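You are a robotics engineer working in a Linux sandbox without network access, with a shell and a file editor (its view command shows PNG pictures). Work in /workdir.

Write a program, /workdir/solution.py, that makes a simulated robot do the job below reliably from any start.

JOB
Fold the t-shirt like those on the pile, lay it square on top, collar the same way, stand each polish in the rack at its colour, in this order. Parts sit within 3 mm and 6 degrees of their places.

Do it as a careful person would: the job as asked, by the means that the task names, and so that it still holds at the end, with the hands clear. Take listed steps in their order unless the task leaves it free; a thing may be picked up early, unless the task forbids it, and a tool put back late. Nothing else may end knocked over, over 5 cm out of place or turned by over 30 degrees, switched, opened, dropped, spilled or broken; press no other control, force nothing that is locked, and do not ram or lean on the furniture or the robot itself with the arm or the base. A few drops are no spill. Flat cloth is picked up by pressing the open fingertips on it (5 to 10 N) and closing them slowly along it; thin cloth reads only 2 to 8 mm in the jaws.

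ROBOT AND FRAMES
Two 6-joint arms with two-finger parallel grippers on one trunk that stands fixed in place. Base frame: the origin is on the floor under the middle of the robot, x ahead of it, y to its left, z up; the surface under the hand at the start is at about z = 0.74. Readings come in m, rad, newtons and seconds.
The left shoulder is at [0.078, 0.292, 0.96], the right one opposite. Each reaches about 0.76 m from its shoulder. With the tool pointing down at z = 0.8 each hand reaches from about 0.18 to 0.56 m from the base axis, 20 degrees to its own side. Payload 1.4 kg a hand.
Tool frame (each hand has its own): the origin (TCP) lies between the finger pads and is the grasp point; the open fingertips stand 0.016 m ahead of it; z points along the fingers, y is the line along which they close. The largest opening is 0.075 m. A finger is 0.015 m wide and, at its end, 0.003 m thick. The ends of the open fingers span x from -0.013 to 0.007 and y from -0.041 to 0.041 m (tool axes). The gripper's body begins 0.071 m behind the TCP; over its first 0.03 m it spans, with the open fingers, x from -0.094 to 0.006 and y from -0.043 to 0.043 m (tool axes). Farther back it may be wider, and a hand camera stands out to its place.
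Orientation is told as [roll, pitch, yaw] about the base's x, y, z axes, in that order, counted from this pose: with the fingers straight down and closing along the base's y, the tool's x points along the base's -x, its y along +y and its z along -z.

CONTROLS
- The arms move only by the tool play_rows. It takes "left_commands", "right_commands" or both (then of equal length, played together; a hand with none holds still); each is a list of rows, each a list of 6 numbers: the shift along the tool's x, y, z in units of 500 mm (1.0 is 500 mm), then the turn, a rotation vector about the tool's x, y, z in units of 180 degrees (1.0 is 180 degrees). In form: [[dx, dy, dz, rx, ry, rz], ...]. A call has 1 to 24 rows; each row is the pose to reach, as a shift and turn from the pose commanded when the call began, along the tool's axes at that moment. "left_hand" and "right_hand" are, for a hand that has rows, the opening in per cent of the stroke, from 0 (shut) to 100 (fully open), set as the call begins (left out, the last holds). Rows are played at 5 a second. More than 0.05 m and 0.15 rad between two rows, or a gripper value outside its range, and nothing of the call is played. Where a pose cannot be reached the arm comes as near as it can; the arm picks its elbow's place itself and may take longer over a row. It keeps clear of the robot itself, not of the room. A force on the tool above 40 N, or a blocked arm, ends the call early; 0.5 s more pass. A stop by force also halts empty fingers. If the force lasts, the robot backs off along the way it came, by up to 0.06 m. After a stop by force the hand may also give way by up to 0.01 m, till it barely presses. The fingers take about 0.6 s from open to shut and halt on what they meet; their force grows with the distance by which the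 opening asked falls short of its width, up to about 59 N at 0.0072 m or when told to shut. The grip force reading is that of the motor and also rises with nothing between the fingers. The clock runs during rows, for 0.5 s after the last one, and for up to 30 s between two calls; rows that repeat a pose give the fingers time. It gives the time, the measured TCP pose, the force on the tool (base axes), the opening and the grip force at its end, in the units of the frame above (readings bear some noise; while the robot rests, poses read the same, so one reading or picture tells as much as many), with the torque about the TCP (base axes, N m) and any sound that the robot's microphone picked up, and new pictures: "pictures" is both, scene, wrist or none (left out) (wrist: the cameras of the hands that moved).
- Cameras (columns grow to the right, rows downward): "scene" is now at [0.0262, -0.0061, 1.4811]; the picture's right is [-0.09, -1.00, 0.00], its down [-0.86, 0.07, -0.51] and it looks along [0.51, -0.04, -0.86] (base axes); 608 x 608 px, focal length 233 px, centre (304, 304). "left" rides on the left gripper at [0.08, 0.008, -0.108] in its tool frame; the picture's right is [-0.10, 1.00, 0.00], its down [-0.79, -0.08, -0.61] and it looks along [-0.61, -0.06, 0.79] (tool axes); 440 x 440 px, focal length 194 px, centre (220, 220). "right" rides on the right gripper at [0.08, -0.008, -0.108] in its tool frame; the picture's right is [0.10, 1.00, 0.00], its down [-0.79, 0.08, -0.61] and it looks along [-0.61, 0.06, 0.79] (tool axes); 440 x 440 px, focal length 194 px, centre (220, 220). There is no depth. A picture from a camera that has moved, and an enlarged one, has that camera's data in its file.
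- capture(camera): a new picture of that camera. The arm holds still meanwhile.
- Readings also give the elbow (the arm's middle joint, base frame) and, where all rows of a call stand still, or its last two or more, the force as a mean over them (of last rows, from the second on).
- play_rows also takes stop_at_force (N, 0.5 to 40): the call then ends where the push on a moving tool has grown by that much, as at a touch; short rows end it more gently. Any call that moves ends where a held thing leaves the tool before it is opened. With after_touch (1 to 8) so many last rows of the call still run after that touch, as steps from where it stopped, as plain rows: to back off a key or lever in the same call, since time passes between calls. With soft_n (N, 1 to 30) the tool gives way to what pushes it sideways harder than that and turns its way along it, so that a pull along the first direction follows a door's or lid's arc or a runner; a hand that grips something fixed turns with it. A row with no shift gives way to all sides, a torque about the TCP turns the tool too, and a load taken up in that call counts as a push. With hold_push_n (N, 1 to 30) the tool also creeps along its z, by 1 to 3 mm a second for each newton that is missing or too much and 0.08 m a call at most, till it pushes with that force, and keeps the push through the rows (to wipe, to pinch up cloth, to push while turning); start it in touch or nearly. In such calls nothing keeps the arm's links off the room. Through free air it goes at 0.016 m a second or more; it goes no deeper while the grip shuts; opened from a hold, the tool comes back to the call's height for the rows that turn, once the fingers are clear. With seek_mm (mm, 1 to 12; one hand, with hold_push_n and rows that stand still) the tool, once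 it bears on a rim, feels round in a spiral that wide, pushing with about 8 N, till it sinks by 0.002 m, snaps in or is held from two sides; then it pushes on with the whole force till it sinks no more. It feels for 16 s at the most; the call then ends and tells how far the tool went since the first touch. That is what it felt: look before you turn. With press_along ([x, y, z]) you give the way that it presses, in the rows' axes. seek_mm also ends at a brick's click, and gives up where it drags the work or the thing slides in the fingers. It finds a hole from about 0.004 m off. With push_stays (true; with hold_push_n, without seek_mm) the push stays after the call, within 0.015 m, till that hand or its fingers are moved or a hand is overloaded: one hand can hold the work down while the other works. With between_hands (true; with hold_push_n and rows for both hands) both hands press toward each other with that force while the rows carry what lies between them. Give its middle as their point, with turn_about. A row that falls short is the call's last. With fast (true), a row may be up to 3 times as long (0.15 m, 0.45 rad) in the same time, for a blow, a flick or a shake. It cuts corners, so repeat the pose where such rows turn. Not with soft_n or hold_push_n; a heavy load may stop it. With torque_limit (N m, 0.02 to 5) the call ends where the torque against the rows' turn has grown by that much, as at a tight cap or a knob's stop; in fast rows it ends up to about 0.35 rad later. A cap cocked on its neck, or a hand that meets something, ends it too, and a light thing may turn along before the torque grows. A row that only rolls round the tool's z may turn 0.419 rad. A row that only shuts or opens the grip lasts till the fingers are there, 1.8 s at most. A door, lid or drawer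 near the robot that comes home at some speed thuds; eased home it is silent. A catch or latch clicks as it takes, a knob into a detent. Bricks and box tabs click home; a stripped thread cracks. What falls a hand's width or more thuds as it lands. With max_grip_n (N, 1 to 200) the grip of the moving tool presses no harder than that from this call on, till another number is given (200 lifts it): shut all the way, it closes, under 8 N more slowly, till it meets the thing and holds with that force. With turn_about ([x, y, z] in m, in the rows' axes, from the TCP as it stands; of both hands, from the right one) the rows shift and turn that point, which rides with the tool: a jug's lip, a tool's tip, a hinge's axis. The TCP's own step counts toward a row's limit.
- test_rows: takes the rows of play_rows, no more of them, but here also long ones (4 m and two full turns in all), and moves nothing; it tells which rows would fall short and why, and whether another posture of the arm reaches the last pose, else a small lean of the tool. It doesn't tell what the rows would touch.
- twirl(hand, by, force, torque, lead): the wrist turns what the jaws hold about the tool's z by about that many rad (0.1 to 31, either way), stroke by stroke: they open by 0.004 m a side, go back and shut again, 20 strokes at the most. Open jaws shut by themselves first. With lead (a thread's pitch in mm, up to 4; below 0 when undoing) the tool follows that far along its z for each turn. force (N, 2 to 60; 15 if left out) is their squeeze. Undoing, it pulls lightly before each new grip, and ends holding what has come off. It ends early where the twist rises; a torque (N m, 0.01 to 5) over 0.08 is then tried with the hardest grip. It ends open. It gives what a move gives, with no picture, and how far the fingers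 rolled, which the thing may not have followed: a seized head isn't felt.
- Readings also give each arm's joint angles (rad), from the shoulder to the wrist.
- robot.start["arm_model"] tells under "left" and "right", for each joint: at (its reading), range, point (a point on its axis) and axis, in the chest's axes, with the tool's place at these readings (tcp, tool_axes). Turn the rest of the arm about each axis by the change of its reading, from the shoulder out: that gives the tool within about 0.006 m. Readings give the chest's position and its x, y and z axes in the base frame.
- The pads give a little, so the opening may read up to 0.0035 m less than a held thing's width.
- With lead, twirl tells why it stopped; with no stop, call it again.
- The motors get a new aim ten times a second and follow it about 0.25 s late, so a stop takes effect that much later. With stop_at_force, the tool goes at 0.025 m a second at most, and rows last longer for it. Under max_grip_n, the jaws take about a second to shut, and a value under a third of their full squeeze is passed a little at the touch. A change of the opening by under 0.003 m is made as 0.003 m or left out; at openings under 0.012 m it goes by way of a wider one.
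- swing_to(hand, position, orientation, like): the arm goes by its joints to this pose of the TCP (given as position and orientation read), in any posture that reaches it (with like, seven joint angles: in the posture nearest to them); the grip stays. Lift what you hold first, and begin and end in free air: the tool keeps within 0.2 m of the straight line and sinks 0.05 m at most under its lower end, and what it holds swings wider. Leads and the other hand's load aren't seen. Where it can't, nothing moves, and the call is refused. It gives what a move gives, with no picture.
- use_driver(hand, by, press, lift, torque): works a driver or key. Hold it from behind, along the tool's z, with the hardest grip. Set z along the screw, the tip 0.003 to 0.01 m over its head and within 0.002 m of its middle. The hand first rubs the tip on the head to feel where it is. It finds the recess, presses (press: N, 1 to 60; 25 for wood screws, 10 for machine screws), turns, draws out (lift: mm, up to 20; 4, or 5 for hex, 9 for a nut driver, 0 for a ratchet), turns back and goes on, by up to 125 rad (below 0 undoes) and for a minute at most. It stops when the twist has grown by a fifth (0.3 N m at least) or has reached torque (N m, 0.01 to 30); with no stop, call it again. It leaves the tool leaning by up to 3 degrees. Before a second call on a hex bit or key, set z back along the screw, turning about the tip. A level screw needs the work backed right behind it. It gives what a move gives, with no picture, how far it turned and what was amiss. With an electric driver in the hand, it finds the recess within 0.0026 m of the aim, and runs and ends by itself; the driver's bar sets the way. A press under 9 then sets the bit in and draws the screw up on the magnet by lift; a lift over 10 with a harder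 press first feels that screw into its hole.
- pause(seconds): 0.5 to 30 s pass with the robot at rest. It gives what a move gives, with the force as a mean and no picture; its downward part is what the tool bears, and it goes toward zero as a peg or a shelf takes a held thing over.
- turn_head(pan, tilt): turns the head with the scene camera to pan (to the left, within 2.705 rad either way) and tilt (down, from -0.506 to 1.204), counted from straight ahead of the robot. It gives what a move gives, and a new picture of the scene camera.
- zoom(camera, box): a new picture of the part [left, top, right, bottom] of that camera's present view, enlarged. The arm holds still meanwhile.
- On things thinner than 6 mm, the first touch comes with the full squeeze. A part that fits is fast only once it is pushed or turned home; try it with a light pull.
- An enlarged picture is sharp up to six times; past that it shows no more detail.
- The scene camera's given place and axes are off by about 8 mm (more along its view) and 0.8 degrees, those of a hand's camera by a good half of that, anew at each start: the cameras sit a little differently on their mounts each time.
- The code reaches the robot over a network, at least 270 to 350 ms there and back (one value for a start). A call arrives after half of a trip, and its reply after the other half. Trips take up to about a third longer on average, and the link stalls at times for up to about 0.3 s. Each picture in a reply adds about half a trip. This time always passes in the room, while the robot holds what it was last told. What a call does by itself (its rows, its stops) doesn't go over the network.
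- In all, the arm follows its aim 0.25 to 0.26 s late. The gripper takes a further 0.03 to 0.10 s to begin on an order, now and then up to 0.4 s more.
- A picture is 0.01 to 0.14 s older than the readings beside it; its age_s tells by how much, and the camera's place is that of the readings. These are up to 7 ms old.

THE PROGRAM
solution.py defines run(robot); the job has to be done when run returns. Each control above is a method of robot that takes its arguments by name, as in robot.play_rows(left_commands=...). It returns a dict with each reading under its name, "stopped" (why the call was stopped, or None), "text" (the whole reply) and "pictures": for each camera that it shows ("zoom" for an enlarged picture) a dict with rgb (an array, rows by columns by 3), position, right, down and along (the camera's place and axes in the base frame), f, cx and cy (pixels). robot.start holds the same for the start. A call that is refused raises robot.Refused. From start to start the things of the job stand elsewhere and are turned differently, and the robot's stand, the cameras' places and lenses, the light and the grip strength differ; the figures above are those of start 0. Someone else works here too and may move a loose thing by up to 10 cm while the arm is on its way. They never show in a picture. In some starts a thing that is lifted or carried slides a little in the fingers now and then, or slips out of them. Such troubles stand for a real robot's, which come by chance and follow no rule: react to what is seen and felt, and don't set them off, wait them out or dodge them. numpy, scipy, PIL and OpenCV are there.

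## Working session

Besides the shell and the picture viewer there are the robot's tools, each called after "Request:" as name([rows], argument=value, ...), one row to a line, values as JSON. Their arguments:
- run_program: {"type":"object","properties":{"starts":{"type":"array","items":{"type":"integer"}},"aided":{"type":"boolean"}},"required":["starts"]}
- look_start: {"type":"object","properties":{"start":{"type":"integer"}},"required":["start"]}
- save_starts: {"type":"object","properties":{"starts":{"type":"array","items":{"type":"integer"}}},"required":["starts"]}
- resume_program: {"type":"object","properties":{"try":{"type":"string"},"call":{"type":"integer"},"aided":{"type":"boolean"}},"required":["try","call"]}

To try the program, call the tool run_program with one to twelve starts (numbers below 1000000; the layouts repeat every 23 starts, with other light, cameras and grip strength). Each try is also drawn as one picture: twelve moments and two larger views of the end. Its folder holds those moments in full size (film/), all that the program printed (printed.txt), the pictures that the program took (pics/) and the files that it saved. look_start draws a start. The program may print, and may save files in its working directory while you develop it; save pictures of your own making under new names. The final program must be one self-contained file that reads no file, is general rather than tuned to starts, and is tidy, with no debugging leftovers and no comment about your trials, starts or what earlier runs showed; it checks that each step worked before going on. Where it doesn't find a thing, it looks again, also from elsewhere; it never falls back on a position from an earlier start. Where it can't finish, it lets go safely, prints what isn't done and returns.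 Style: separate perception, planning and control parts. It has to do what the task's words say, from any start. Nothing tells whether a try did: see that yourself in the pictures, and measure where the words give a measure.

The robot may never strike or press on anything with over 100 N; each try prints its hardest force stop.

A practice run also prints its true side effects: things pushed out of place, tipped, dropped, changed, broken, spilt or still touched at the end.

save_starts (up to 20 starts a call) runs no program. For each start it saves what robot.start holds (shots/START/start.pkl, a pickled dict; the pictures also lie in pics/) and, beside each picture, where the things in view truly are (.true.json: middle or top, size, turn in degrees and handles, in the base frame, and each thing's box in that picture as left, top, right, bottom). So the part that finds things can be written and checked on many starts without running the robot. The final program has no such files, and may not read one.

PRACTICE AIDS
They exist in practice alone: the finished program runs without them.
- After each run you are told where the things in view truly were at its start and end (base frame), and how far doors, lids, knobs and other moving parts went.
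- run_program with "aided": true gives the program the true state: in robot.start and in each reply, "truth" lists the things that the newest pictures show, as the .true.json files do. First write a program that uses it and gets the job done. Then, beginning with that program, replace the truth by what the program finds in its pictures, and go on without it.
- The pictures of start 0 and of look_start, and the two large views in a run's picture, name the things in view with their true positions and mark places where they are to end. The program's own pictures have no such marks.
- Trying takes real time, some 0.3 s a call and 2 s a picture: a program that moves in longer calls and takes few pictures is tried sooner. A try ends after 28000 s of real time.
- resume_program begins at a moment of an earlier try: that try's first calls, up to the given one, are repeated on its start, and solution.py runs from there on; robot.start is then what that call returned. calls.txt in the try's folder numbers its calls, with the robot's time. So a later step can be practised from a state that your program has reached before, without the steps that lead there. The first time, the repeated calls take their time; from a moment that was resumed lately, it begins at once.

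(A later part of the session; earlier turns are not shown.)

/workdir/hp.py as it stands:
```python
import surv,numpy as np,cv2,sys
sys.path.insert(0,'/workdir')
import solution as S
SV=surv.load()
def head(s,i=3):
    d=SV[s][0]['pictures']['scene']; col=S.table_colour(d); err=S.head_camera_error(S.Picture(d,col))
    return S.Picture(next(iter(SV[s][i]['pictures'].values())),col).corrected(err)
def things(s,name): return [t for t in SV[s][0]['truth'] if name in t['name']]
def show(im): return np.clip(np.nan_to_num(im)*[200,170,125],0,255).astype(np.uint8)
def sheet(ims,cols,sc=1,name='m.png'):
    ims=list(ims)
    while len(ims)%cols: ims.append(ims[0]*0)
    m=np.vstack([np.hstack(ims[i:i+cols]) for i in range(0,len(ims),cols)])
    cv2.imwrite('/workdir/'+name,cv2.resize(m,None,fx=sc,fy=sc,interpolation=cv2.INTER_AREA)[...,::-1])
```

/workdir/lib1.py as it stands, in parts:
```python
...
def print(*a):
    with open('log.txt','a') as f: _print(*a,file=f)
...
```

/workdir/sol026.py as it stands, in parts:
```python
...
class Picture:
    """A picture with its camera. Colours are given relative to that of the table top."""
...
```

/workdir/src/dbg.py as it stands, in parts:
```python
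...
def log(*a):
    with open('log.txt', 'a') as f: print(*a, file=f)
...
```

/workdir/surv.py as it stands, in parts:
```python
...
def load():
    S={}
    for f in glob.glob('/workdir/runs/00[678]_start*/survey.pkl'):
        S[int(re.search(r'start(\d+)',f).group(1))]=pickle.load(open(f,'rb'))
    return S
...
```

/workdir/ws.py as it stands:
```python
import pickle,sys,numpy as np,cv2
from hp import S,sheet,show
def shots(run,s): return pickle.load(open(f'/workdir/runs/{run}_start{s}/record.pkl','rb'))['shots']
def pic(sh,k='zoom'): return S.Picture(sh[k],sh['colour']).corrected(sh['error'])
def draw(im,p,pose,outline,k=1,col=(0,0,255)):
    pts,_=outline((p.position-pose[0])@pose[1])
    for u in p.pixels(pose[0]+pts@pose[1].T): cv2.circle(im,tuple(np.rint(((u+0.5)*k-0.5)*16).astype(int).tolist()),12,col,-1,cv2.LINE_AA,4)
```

```bash
cd /workdir; for s in 0 5 14 12 2 9 17 6 3; do echo "== $s"; grep -E "^(TRY|MOVE)" runs/028_start$s/log.txt | sed 's/MOVE \([0-9]\).*/\nh\1/; s/TRY //; s/lean //; s/  */ /g' | tr '\n' ' ' | sed 's/ h\([0-9]\)/\n h\1/g'; echo; done; grep -vE "truth|^ +[0-9]" runs/028_start0/log.txt | cut -c1-250
```

```text
== 0

 h0 0 0 54.0 [3. 0.2 0.9] RIM 0 1 54.0 [ 4.7 -0. 0.5] RIM 0 2 54.0 [-0.4 -0.5 -8.7] IN 
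 h1 
 h3 
 h2 
 h4 
== 5

 h4 1 0 48.0 [ 1. -1.2 -9.4] IN 
 h3 2 0 44.0 [ 1.2 -1. -9.9] IN 
 h2 0 0 42.0 [ 3.2 0.5 -0.3] RIM 0 1 42.0 [ 5. -0.7 -0.3] RIM 0 2 42.0 [ 1.8 -0.4 0. ] RIM 0 3 42.0 [ 2.7 -0.8 -0. ] RIM 0 4 42.0 [ 0. 0.1 -0.3] RIM 
 h1 1 0 34.0 [10.2 1.7 -0.6] RIM 1 1 34.0 [-0.4 0.2 -9. ] IN 
 h0 2 0 30.0 [ 2.8 -2.1 -4.5] IN 
== 14

 h3 2 0 48.0 [ 2.6 -2.5 -9.9] IN 
 h4 0 0 40.0 [ 1.4 -0. -8.9] IN 
 h0 1 0 38.0 [ 0.9 -0.1 -0.7] RIM 1 1 38.0 [ 0.1 0.4 -8.9] IN 
 h1 2 0 32.0 [ 4.4 -4.7 -2.2] RIM 2 1 32.0 [ 1.2 -0.3 -9.2] IN 
 h2 0 0 26.0 [0.8 0. 0.3] RIM 0 1 26.0 [0.6 0.1 0.5] RIM 0 2 26.0 [ 0.7 -0.7 -9.7] IN 
== 12

 h0 0 0 30.0 [ 3.5 -1. 0.5] RIM 0 1 30.0 [ 1.4 -0.3 -9.7] IN 
 h1 1 0 24.0 [ 0.7 -0.8 -10.8] IN 
 h2 2 0 20.0 [ 2.6 -3.3 0.7] RIM 2 1 20.0 [ 4.2 -3.9 0.4] RIM 2 2 20.0 [ 2.9 -3.6 0.4] RIM 2 3 20.0 [ 2.8 -3.6 0.1] RIM 2 4 20.0 [ 3.3 -3.5 0.3] RIM 
 h3 0 0 16.0 [ 4.1 -0.2 0.4] RIM 0 1 16.0 [ 1.7 -0.7 0.2] RIM 0 2 16.0 [ 0. -0.6 -0.6] RIM 0 3 16.0 [ 0.6 -0.2 0.1] RIM 0 4 16.0 [ 0.3 0.1 -1.7] RIM 
 h4 1 0 14.0 [ 2.9 -0.4 1.4] RIM 1 1 14.0 [ 2.9 -0.3 -0.2] RIM 1 2 14.0 [ 1.3 0.4 -0.6] RIM 1 3 14.0 [2.6 1.1 0.5] RIM 1 4 14.0 [ 1. -0.6 -0.2] RIM 
== 2

 h4 1 0 32.0 [-0. -0.7 -9.8] IN 
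 h3 2 0 26.0 [ 3.5 -3.1 0. ] RIM 2 1 26.0 [ 1. 0.6 -9.4] IN 
 h2 0 0 26.0 [ 0.4 0. -0.3] RIM 0 1 26.0 [ 0.8 -0.2 -0.2] RIM 0 2 26.0 [1.6 0.1 0.6] RIM 0 3 26.0 [ 1.2 -0.1 -8.5] IN 
 h1 1 0 20.0 [ 1.3 -2. -11.1] IN 
 h0 2 0 14.0 [ 2.7 -1. -10.1] IN 
== 9

 h2 2 0 40.0 [ 4.7 -3.6 -1. ] RIM 2 1 40.0 [ 3.7 -4.8 0.4] RIM 2 2 40.0 [ 1. 0.9 -9. ] IN 
 h1 0 0 38.0 [ 0.5 -0.4 -8.4] IN 
 h0 1 0 36.0 [ 0.4 -0.7 -8.4] IN 
 h4 2 0 28.0 [ 1.4 -6.4 0.9] RIM 2 1 28.0 [ 2.3 -2.3 1. ] RIM 2 2 28.0 [ 1.1 -4.6 0.4] RIM 2 3 28.0 [ 1.8 -2.7 0.6] RIM 2 4 28.0 [ 3. -2.2 0.1] RIM 
 h3 0 0 24.0 [-0.4 0.1 -8.3] IN 
== 17

 h0 0 0 50.0 [ 5.8 -0.2 -0.3] RIM 0 1 50.0 [ 6.3 0.3 -0. ] RIM 0 2 50.0 [ 6.9 -0.3 0.5] RIM 0 3 50.0 [ 4.6 -0.2 -0.9] RIM 0 4 50.0 [ 3.6 -0.3 0.4] RIM 
 h1 1 0 40.0 [ 3. 0.9 -11. ] IN 
 h3 2 0 40.0 [ 1.1 -0.9 -10.6] IN 
 h2 0 0 30.0 [2.3 1.4 0.4] RIM 0 1 30.0 [ 0.9 0. -0.7] RIM 0 2 30.0 [ 1.9 -0.4 0.1] RIM 0 3 30.0 [ 0.9 -0.2 -1. ] RIM 0 4 30.0 [ 0.2 -0.1 -9. ] IN 
 h4 1 0 30.0 [ 3.8 0.6 -14.1] IN 
== 6

 h0 1 0 42.0 [ 8.9 -1.6 -1. ] RIM 1 1 42.0 [5.7 0.4 0.2] RIM 1 2 42.0 [10. -0.8 0.2] RIM 1 3 42.0 [8.7 0.7 0.3] RIM 1 4 42.0 [10.9 -1.1 -0. ] RIM 
 h3 2 0 38.0 [ 0.3 -1. -9.3] IN 
 h1 0 0 32.0 [ 0.8 1.7 -9.1] IN 
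 h4 1 0 26.0 [-0.1 -0.2 -9.6] IN 
 h2 2 0 20.0 [ 1.4 -2.8 -3.9] RIM 2 1 20.0 [ 1.3 -3.5 -0.1] RIM 2 2 20.0 [ 0.8 -4.2 -0. ] RIM 2 3 20.0 [ 0.6 -0.7 0.7] RIM 2 4 20.0 [ 0.9 -3.7 0.4] RIM 
== 3

 h0 2 0 46.0 [ 2.8 -2.7 -0.1] RIM 2 1 46.0 [ 2.8 -2.1 0.2] RIM 2 2 46.0 [ 4.4 -3.6 0.9] RIM 2 3 46.0 [ 5.4 -3.4 -0. ] RIM 2 4 46.0 [ 6.1 -4.7 0.3] RIM 
 h1 0 0 40.0 [ 1.3 0.9 -9. ] IN 
 h2 1 0 36.0 [ 1.2 -0.4 -9.9] IN 
 h3 2 0 32.0 [ 2.7 -4.4 0.2] RIM 2 1 32.0 [ 0.8 -0.4 -9.3] IN 
 h4 0 0 26.0 [ 0.1 0.3 -9.2] IN 
SURVEY F(0.6667,0.2822,-38.0) 0.83605194 {0: (array([0.516, 0.154, 0.74 ]), array([-210., -123.,   -7.])), 1: (array([0.516, 0.348, 0.74 ]), array([-170.,   41.,   -7.])), 2: (array([0.598, 0.156, 0.74 ]), array([ -49., -182.,   -7.])), 3: (array([0.
MOVE 0 Move(cost=np.float64(0.648), lean=np.float64(54.0), pick=np.float64(-17.743004626212677), put=np.float64(-2.5634847711336537))
PRE 0 1 [-6.1  2.1  2.1] 0.71
LOAD [ 3.   0.9 -0.4]
SIGHT 0 rim [ 1.3  3.2 -2.8] 0.57 free [ 2.3 -0.6 18.2] 0.74 rel [ 2.3 -0.6 18.2] tilt [ 0.1  1.  -0. ] 0.74 moved [ 3.1  3.8 -1.4]
SETTLE [-0.3  0.8 -2.5] [ 0.1  0.1 -0.2]
SETTLE [ 0.9  0.3 -0. ] [ 0.1 -0.1 -0.2]
SETTLE [0.4 0.  0.7] [ 0.1 -0.1 -0.1]
TRY 0 0 lean 54.0 [3.  0.2 0.9] RIM
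SIGHT 0 rim [ 1.   3.2 -3.3] 0.59 free [3.4 0.1 0.9] 0.81 rel [3.4 0.1 0.7] tilt [1.  0.6 0. ] 0.71 moved [ 0.3 -0.2 -0.5]
SETTLE [ 1.7  0.8 -0.8] [ 0.1 -0.1 -0.1]
SETTLE [0.8 0.3 2.2] [ 0.1 -0.3 -0.1]
SETTLE [-1.2  0.5  1.3] [ 0.1 -0.1 -0.1]
SETTLE [-0.7 -0.3  1. ] [ 0.1 -0.1 -0.1]
TRY 0 1 lean 54.0 [ 4.7 -0.   0.5] RIM
SIGHT 0 rim [ 0.9  3.4 -3.4] 0.6 free [5.3 0.2 1. ] 0.75 rel [5.6 0.2 0.8] tilt [ 0.9 -0.8  0. ] 0.75 moved [0.8 0.4 0.3]
SETTLE [-1.   0.3 -2.9] [0.2 0.2 0. ]
SETTLE [ 0.   0.5 -1.1] [ 0.2  0.1 -0. ]
TRY 0 2 lean 54.0 [-0.4 -0.5 -8.7] IN
MOVE 1 Move(cost=np.float64(0.528), lean=np.float64(44.0), pick=np.float64(4.814734288430834), put=np.float64(-0.01064593467247869))
    TEXT ['stopped in row 7 (left hand): the arm was blocked; the commanded pose is now the measured one']
PRE 1 1 [-5.3  3.2  2.3] 0.73
LOAD [13.8  0.9 10. ]
SURVEY F(0.6673,0.2822,-37.9) 0.82802916 {0: (array([0.731, 0.279, 0.747]), array([4., 2., 0.])), 1: (array([0.516, 0.348, 0.74 ]), array([-171.,   41.,   -7.])), 2: (array([0.598, 0.156, 0.74 ]), array([ -50., -182.,   -7.])), 3: (array([0.454, 0.23
MOVE 3 Move(cost=np.float64(0.504), lean=np.float64(42.0), pick=np.float64(-10.249005364790433), put=np.float64(-5.069850345944818))
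PRE 3 1 [-2.   2.9  0.2] 0.76
LOAD [13.5  2.9  8.7]
SURVEY F(0.6673,0.2822,-37.9) 0.8252448 {0: (array([0.731, 0.279, 0.747]), array([4., 2., 0.])), 1: (array([0.516, 0.348, 0.74 ]), array([-171.,   41.,   -7.])), 2: (array([0.598, 0.156, 0.74 ]), array([ -50., -182.,   -7.])), 3: (array([0.454, 0.234
MOVE 2 Move(cost=np.float64(0.452), lean=np.float64(36.0), pick=np.float64(-25.09462322556033), put=np.float64(2.8661670536317088))
PRE 2 1 [-1.1  3.1 -0.1] 0.85
LOAD [12.8  0.5 13.4]
SURVEY F(0.6673,0.2822,-37.9) 0.82639086 {0: (array([0.731, 0.279, 0.747]), array([4., 2., 0.])), 1: (array([0.516, 0.348, 0.74 ]), array([-171.,   41.,   -7.])), 2: (array([0.598, 0.156, 0.74 ]), array([ -50., -182.,   -7.])), 3: (array([0.454, 0.23
MOVE 4 Move(cost=np.float64(0.384), lean=np.float64(32.0), pick=np.float64(-25.54175030357751), put=np.float64(-2.4789088003257502))
PRE 4 1 [-1.5  1.4  1.3] 0.79
LOAD [11.9  0.3  5.7]
SURVEY F(0.6672,0.2821,-37.9) 0.83308786 {0: (array([0.731, 0.277, 0.747]), array([5., 0., 0.])), 1: (array([0.516, 0.348, 0.74 ]), array([-171.,   41.,   -7.])), 2: (array([0.598, 0.156, 0.74 ]), array([ -49., -182.,   -7.])), 3: (array([0.454, 0.23
SURVEY F(0.6674,0.2822,-37.9) 0.83293927 {0: (array([0.731, 0.279, 0.747]), array([4., 2., 0.])), 1: (array([0.516, 0.348, 0.74 ]), array([-171.,   41.,   -7.])), 2: (array([0.598, 0.156, 0.74 ]), array([ -50., -182.,   -7.])), 3: (array([0.454, 0.23
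```

```bash
cd /workdir; grep -v truth runs/028_start0/log.txt | awk '/TRY 0 2/{f=1} f' | head -24 | cut -c1-220; echo; awk '/MOVE 0/{f=1} f' runs/028_start17/log.txt | head -42 | cut -c1-200; python3 - <<'E'
import pickle,numpy as np
R=pickle.load(open('/workdir/runs/028_start0/record.pkl','rb'))['record']
for r in R:
    if 'blocked' in str(r[3].get('stopped')) or (60<r[3]['clock']<90 and 'take' in r[0]): print(r[0],r[3]['clock'],r[3]['left_joint angles'],r[3]['left_ft_force'])
E
```

```text
TRY 0 2 lean 54.0 [-0.4 -0.5 -8.7] IN
  77.8 stand:1476 l2 p [0.733 0.277 0.787] err [ 1 -1  9] rot [0 0 0] F [-3  0  2] gap 13.9 34 
  78.8 stand:1477 l1 p [0.733 0.277 0.787] err [ 1 -1  9] rot [0 0 0] F [-4  0  1] gap 13.9 35 
  80.2 stand:1479 l2 p [0.732 0.277 0.782] err [ 0 -1  4] rot [0 0 0] F [-2  0  1] gap 24.7 0 
  82.5 stand:1480 l5 p [0.737 0.275 0.861] err [ 1 -3  1] rot [0 0 0] F [14  0 -1] gap 24.7 0 
MOVE 1 Move(cost=np.float64(0.528), lean=np.float64(44.0), pick=np.float64(4.814734288430834), put=np.float64(-0.01064593467247869))
  85.3 take:1404 l7 p [0.512 0.346 0.805] err [-11  -3 -12] rot [0 1 0] F [-6 -1 -1] gap 35.8 0 stopped in row 7 (left hand): the arm was blocked; the commanded pose is now the measured one
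    TEXT ['stopped in row 7 (left hand): the arm was blocked; the commanded pose is now the measured one']
  86.6 take:1404 l2 p [0.534 0.348 0.859] err [12  0  6] rot [ 0 -1  0] F [-1  0 -3] gap 35.8 0 
  87.6 take:1404 l1 p [0.536 0.35  0.827] err [14  1 10] rot [ 0 -2  0] F [-2 -2  2] gap 35.8 0 
  88.7 take:1405 l1 p [0.535 0.349 0.827] err [13  1 10] rot [ 0 -2  0] F [2 0 1] gap 35.8 0 
PRE 1 1 [-5.3  3.2  2.3] 0.73
  90.3 take:1413 l3 p [0.531 0.353 0.79 ] err [14  1 12] rot [ 0 -2  0] F [-1  1  1] gap 35.8 0 
  92.4 take:1414 l1 p [0.531 0.353 0.789] err [14  1 11] rot [ 0 -2  0] F [-1  1  0] gap 0.0 0 
LOAD [13.8  0.9 10. ]
  93.6 take:1418 l1 p [0.53  0.353 0.789] err [13  1 11] rot [ 0 -2  0] F [-1  0  1] gap 36.0 0 
  95.0 take:1419 l3 p [0.527 0.352 0.861] err [11  0  6] rot [ 0 -1  0] F [ 0  0 -3] gap 36.0 0 
  97.9 survey:1385 l10 p [0.256 0.582 0.935] err [6 2 5] rot [ 0 -2  0] F [3 5 2] gap 36.0 0 
SURVEY F(0.6673,0.2822,-37.9) 0.82802916 {0: (array([0.731, 0.279, 0.747]), array([4., 2., 0.])), 1: (array([0.516, 0.348, 0.74 ]), array([-171.,   41.,   -7.])), 2: (array([0.598, 0.156, 0.74 ]), array([ -50., -182.,   
MOVE 3 Move(cost=np.float64(0.504), lean=np.float64(42.0), pick=np.float64(-10.249005364790433), put=np.float64(-5.069850345944818))
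 102.8 take:1404 l12 p [0.472 0.235 0.827] err [12  3 10] rot [ 0 -2  0] F [-4  0  2] gap 36.0 0 
 103.8 take:1405 l1 p [0.472 0.234 0.828] err [13  2 10] rot [ 0 -2  0] F [-1  0  1] gap 36.0 0 
PRE 3 1 [-2.   2.9  0.2] 0.76
 105.7 take:1413 l4 p [0.471 0.237 0.786] err [13  3 10] rot [ 0 -2  0] F [2 0 2] gap 36.0 0 

MOVE 0 Move(cost=np.float64(0.6), lean=np.float64(50.0), pick=np.float64(-2.863260586697916), put=np.float64(-3.9853201287615803))
  37.9 take:1404 l11 p [0.474 0.289 0.82 ] err [-1  3  2] rot [0 0 1] F [-1  0  3] gap 36.0 0 
  39.0 take:1405 l1 p [0.475 0.288 0.82 ] err [0 2 2] rot [0 0 0] F [0 0 0] gap 36.0 0 
PRE 0 1 [0.9 4.9 4.4] 0.67
  40.8 take:1413 l3 p [0.476 0.291 0.782] err [0 0 2] rot [0 0 0] F [0 0 2] gap 36.0 0 
  42.7 take:1414 l1 p [0.476 0.29  0.782] err [0 0 2] rot [0 0 0] F [0 1 1] gap 13.7 35 
LOAD [ 0.  -0.1 -0.5]
  44.2 take:1419 l3 p [0.472 0.291 0.853] err [-3  0 -4] rot [0 1 0] F [ 4 -1 -3] gap 13.7 36 
  46.9 stand:1459 l8 p [0.743 0.26  0.817] err [ -9   2 -13] rot [0 2 0] F [ 3  0 -2] gap 13.7 36 
  48.4 stand:1460 l3 p [0.752 0.258 0.814] err [-1  0  5] rot [0 0 0] F [4 0 1] gap 13.7 35 
  49.5 sight:1424 l1 p [0.751 0.258 0.814] err [-1  0  5] rot [0 0 0] F [0 1 0] gap 13.7 35 
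SIGHT 0 rim [3.8 5.3 0.6] 0.68 free [-1.7 -4.8 13.3] 0.8 rel [-1.7 -4.8 13.3] tilt [-1.  2.  0.] 0.8 moved [ 2.8  0.3 -2.8]
  52.1 stand:1471 l4 p [0.752 0.261 0.801] err [-1 -2 -1] rot [0 0 0] F [ 8 -1  0] gap 13.7 36 
SETTLE [0.7 1.6 3.3] [ 0.3 -0.4 -0.1]
  53.6 stand:1471 l3 p [0.752 0.262 0.801] err [-1 -3 -1] rot [0 0 0] F [2 0 0] gap 13.7 36 
SETTLE [0.8 0.9 3.4] [ 0.4 -0.4 -0. ]
  55.1 stand:1471 l3 p [0.752 0.263 0.803] err [-2 -2  0] rot [0 0 0] F [-4  0  0] gap 13.7 35 
SETTLE [ 0.7 -0.2  2.2] [ 0.4 -0.4 -0. ]
  56.7 stand:1471 l3 p [0.754 0.263 0.804] err [-1 -2  1] rot [0 0 0] F [-5  0  0] gap 13.7 35 
SETTLE [-1.3 -0.1  0.8] [ 0.4 -0.1 -0.1]
  58.8 lower:1454 l6 p [0.758 0.263 0.801] err [ 3 -2 13] rot [ 0 -1  0] F [-4  0  2] gap 13.7 35 
TRY 0 0 lean 50.0 [ 5.8 -0.2 -0.3] RIM
  59.9 sight:1424 l1 p [0.758 0.263 0.801] err [ 3 -2 13] rot [ 0 -1  0] F [-4  0  3] gap 13.7 36 
SIGHT 0 rim [-6.9  1.2  3. ] 0.29 free [16.1  4.5 -2.3] 0.84 rel [12.2  4.6 -0.5] tilt [-2.4 -5.5 -0. ] 0.61 moved [-4.4  0.7  2.1]
  62.3 stand:1470 l3 p [0.749 0.257 0.817] err [0 0 3] rot [0 0 0] F [-14   2   0] gap 13.7 36 
  64.4 stand:1471 l6 p [0.748 0.257 0.801] err [ 0  0 -1] rot [0 0 0] F [ 6 -1  0] gap 13.7 35 
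SETTLE [ 0.4 -0.3  3. ] [ 0.1 -0.2 -0.1]
  66.5 lower:1454 l6 p [0.754 0.257 0.8  ] err [ 5  0 14] rot [ 0 -1  0] F [ 3 -1  2] gap 13.7 35 
TRY 0 1 lean 50.0 [ 6.3  0.3 -0. ] RIM
  67.6 sight:1424 l1 p [0.754 0.257 0.8  ] err [ 5  0 13] rot [ 0 -1  0] F [2 0 2] gap 13.7 35 
SIGHT 0 rim [ 5.5  5.7 -0.1] 0.71 free [-2.4 -4.5  1.4] 0.73 rel [-0.3 -4.5  0. ] tilt [1.  3.6 0. ] 0.66 moved [ 5.8 -0.3 -3. ]
  70.0 stand:1470 l3 p [0.749 0.261 0.805] err [ -3  -2 -10] rot [0 1 0] F [14 -1 -2] gap 13.7 36 
  72.1 stand:1471 l6 p [0.752 0.261 0.804] err [ 0 -2  2] rot [0 0 0] F [ 2 -1  0] gap 13.7 34 
SETTLE [0.1 1.6 0.4] [-0.  -0.2  0.1]
  73.6 stand:1471 l3 p [0.752 0.262 0.803] err [-1 -2  0] rot [0 0 0] F [-3  1  1] gap 13.7 36 
SETTLE [0.8 0.  2. ] [-0.  -0.4  0. ]
  75.1 stand:1471 l3 p [0.752 0.262 0.803] err [-2 -2  0] rot [0 0 0] F [-2  0  1] gap 13.7 35 
SETTLE [0.8 0.  1.9] [-0.  -0.3  0. ]
  76.5 stand:1471 l3 p [0.755 0.262 0.806] err [ 1 -2  3] rot [0 0 0] F [-5  0  0] gap 13.7 35 
SETTLE [-2.6  0.4 -1.3] [-0.   0.1 -0. ]
  78.7 lower:1454 l6 p [0.758 0.262 0.801] err [ 4 -2 14] rot [ 0 -1  0] F [ 7 -2  0] gap 13.7 35 
TRY 0 2 lean 50.0 [ 6.9 -0.3  0.5] RIM
take:1404 85.3 [-0.077, 0.499, 0.0, 2.037, -0.042, 1.588, -0.01] [-6.4, -1.0, -0.9]
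take:1404 86.6 [-0.08, 0.431, 0.0, 1.913, 0.105, 1.583, -0.01] [-1.2, 0.0, -3.2]
take:1404 87.6 [-0.084, 0.503, 0.0, 1.955, -0.012, 1.581, -0.012] [-1.6, -2.0, 1.9]
take:1405 88.7 [-0.082, 0.501, 0.0, 1.955, -0.012, 1.583, -0.012] [1.5, 0.0, 1.0]
```

```bash
cd /workdir; cat > t14.py <<'E'
import re,glob,numpy as np,sys
np.set_printoptions(precision=1,suppress=True,linewidth=200)
def arr(s): return np.array(s.split(),float)
H=[];R=[]
for f in sorted(glob.glob(f'runs/{sys.argv[1]}_*/log.txt')):
    first=True
    for l in open(f):
        if l.startswith('MOVE'): first=True; lean=float(re.search(r'lean=np.float64\(([\d.]+)',l).group(1))
        m=re.match(r'SIGHT (\d) rim \[(.*?)\] ([\d.]+) free \[(.*?)\] ([\d.]+) rel \[(.*?)\] tilt \[(.*?)\] ([\d.]+) moved \[(.*?)\]',l)
        if m:
            row=np.r_[int(re.search(r'start(\d+)',f).group(1)),int(m[1]),lean,arr(m[2]),float(m[3])*100,arr(m[4]),float(m[5])*100,arr(m[7])[:2],arr(m[9])]
            (H if first else R).append(row); first=False
H=np.array(H);R=np.array(R)
print('hover: start hole lean rim3 share free3 share tilt2 moved3'); print(H[H[:,6].argsort()][:10]); print(np.percentile(H,[5,50,95],axis=0))
print('rest'); print(R[R[:,6].argsort()][:8]); print(np.percentile(R,[5,25,50,75,95],axis=0))
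E
python3 t14.py 028; cat >> ws.py <<'E'
def P(d): return S.Picture(d,150.0)
E
python3 - <<'E'
from ws import *
ims=[]
for s in (17,12,6,2):
    for sh in [x for x in shots('028',s) if x['tag']=='hover'][:5:2]:
        p=P(sh['close']); im=show(p.rgb).copy(); draw(im,p,sh['bottle'],S.bottle_outline,1,(255,255,0)); ims.append(im[30:410,60:380])
sheet(ims,4)
E
```

```text
hover: start hole lean rim3 share free3 share tilt2 moved3
[[ 17.    4.   30.   -3.2   5.7   3.5  39.    3.6  -5.1   6.9  75.   -0.1   0.5   2.4   1.5  -3. ]
 [  5.    0.   30.    4.5  -0.4   1.6  39.  -11.   -0.5   8.8  74.   -1.1  -0.3  -3.3   2.6   1.8]
 [  6.    2.   20.    3.4  -0.1   2.   39.   -6.    0.3   5.9  72.   -1.6  -1.3  -0.3   0.4  -0.4]
 [  3.    4.   26.    2.8   2.2  -3.6  43.   -2.6  -0.8  17.7  74.    1.6   4.6   0.9   1.5  -1. ]
 [ 14.    2.   26.    0.5  -4.7   1.8  54.   -2.4   4.8   6.   73.   -1.2   1.1   0.1   0.3  -1. ]
 [  9.    3.   24.    2.6  -5.8   0.1  55.   -1.6   7.6  13.7  74.   -0.   -1.    0.2  -0.1  -0.2]
 [  2.    0.   14.    0.2  -1.5   3.   56.    2.5   0.2  10.1  64.   -0.1  -2.5   1.8   0.1  -3.1]
 [  0.    0.   54.    1.3   3.2  -2.8  57.    2.3  -0.6  18.2  74.    0.1   1.    3.1   3.8  -1.4]
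 [  2.    1.   20.    1.2  -1.8   1.2  58.    0.5  -0.3  14.2  71.   -0.7   0.1  -0.3  -1.7  -0.9]
 [ 12.    4.   14.   -4.1   2.7  -1.7  64.    3.6  -2.1  18.8  78.   -0.4   3.5  -1.    0.6  -0.3]]
[[ 2.   0.  16.  -4.4 -5.8 -3.3 39.  -4.2 -4.8  6.9 65.  -1.3 -1.6 -1.9 -1.9 -3.1]
 [ 6.   2.  32.   0.8  1.2 -0.2 77.  -0.3 -0.5 14.4 74.  -0.1 -0.3  0.4  0.5 -0.6]
 [17.   4.  48.   3.5  6.4  2.3 91.   3.8  7.2 18.8 80.   1.3  3.5  3.   2.6  1.8]]
rest
[[ 6.   0.  42.  -4.6 -0.2  3.9 20.  13.3  5.2 -4.7 75.  -1.9 -5.8 -7.5  0.5  4.4]
 [ 6.   0.  42.   4.8 -3.9 -1.9 23.   6.9 10.2  1.8 73.   1.9 -2.1  2.2 -0.3 -1. ]
 [17.   0.  50.  -4.1  4.9  2.3 26.  14.7  0.5 -1.4 74.  -1.2 -3.8 -2.6 -0.1  1.5]
 [17.   0.  50.  -6.9  1.2  3.  29.  16.1  4.5 -2.3 84.  -2.4 -5.5 -4.4  0.7  2.1]
 [ 6.   2.  20.   9.9 -1.7 -5.3 33.  -1.7 -4.3  3.  72.  -2.5  2.3  2.1 -0.3 -2.4]
 [ 6.   2.  20.   6.9 -2.6 -2.9 37.  -2.3  0.1  0.8 73.   0.2  0.2  0.2  0.4 -0.6]
 [17.   2.  30.  -1.3  1.7  2.4 37.   6.9  5.8 -4.  72.   0.8 -3.6 -2.8  0.8  3. ]
 [ 6.   2.  20.   8.9 -1.4 -3.8 37.  -0.3 -4.3  1.4 79.  -0.7 -0.1 -1.4  0.4  1.9]]
[[ 2.   0.  14.  -5.2 -5.4 -3.6 28.1 -2.3 -5.4 -4.2 64.9 -2.  -3.7 -4.8 -0.3 -3.6]
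 [ 5.   0.  20.  -4.  -3.  -1.6 43.   0.7 -3.2 -1.4 72.  -1.1 -1.6 -1.1 -0.2 -0.5]
 [ 9.   2.  30.   0.5  1.2 -0.5 61.   3.3 -1.2  0.6 74.   0.2 -0.1 -0.1  0.1  0. ]
 [12.   2.5 42.   3.4  3.3  0.8 73.5  5.5  0.4  1.  76.   0.8  0.9  0.4  0.2  1. ]
 [17.   4.  50.   6.6  6.3  2.7 89.  13.1  5.2  1.8 79.6  2.   2.9  4.7  0.8  3.2]]
```

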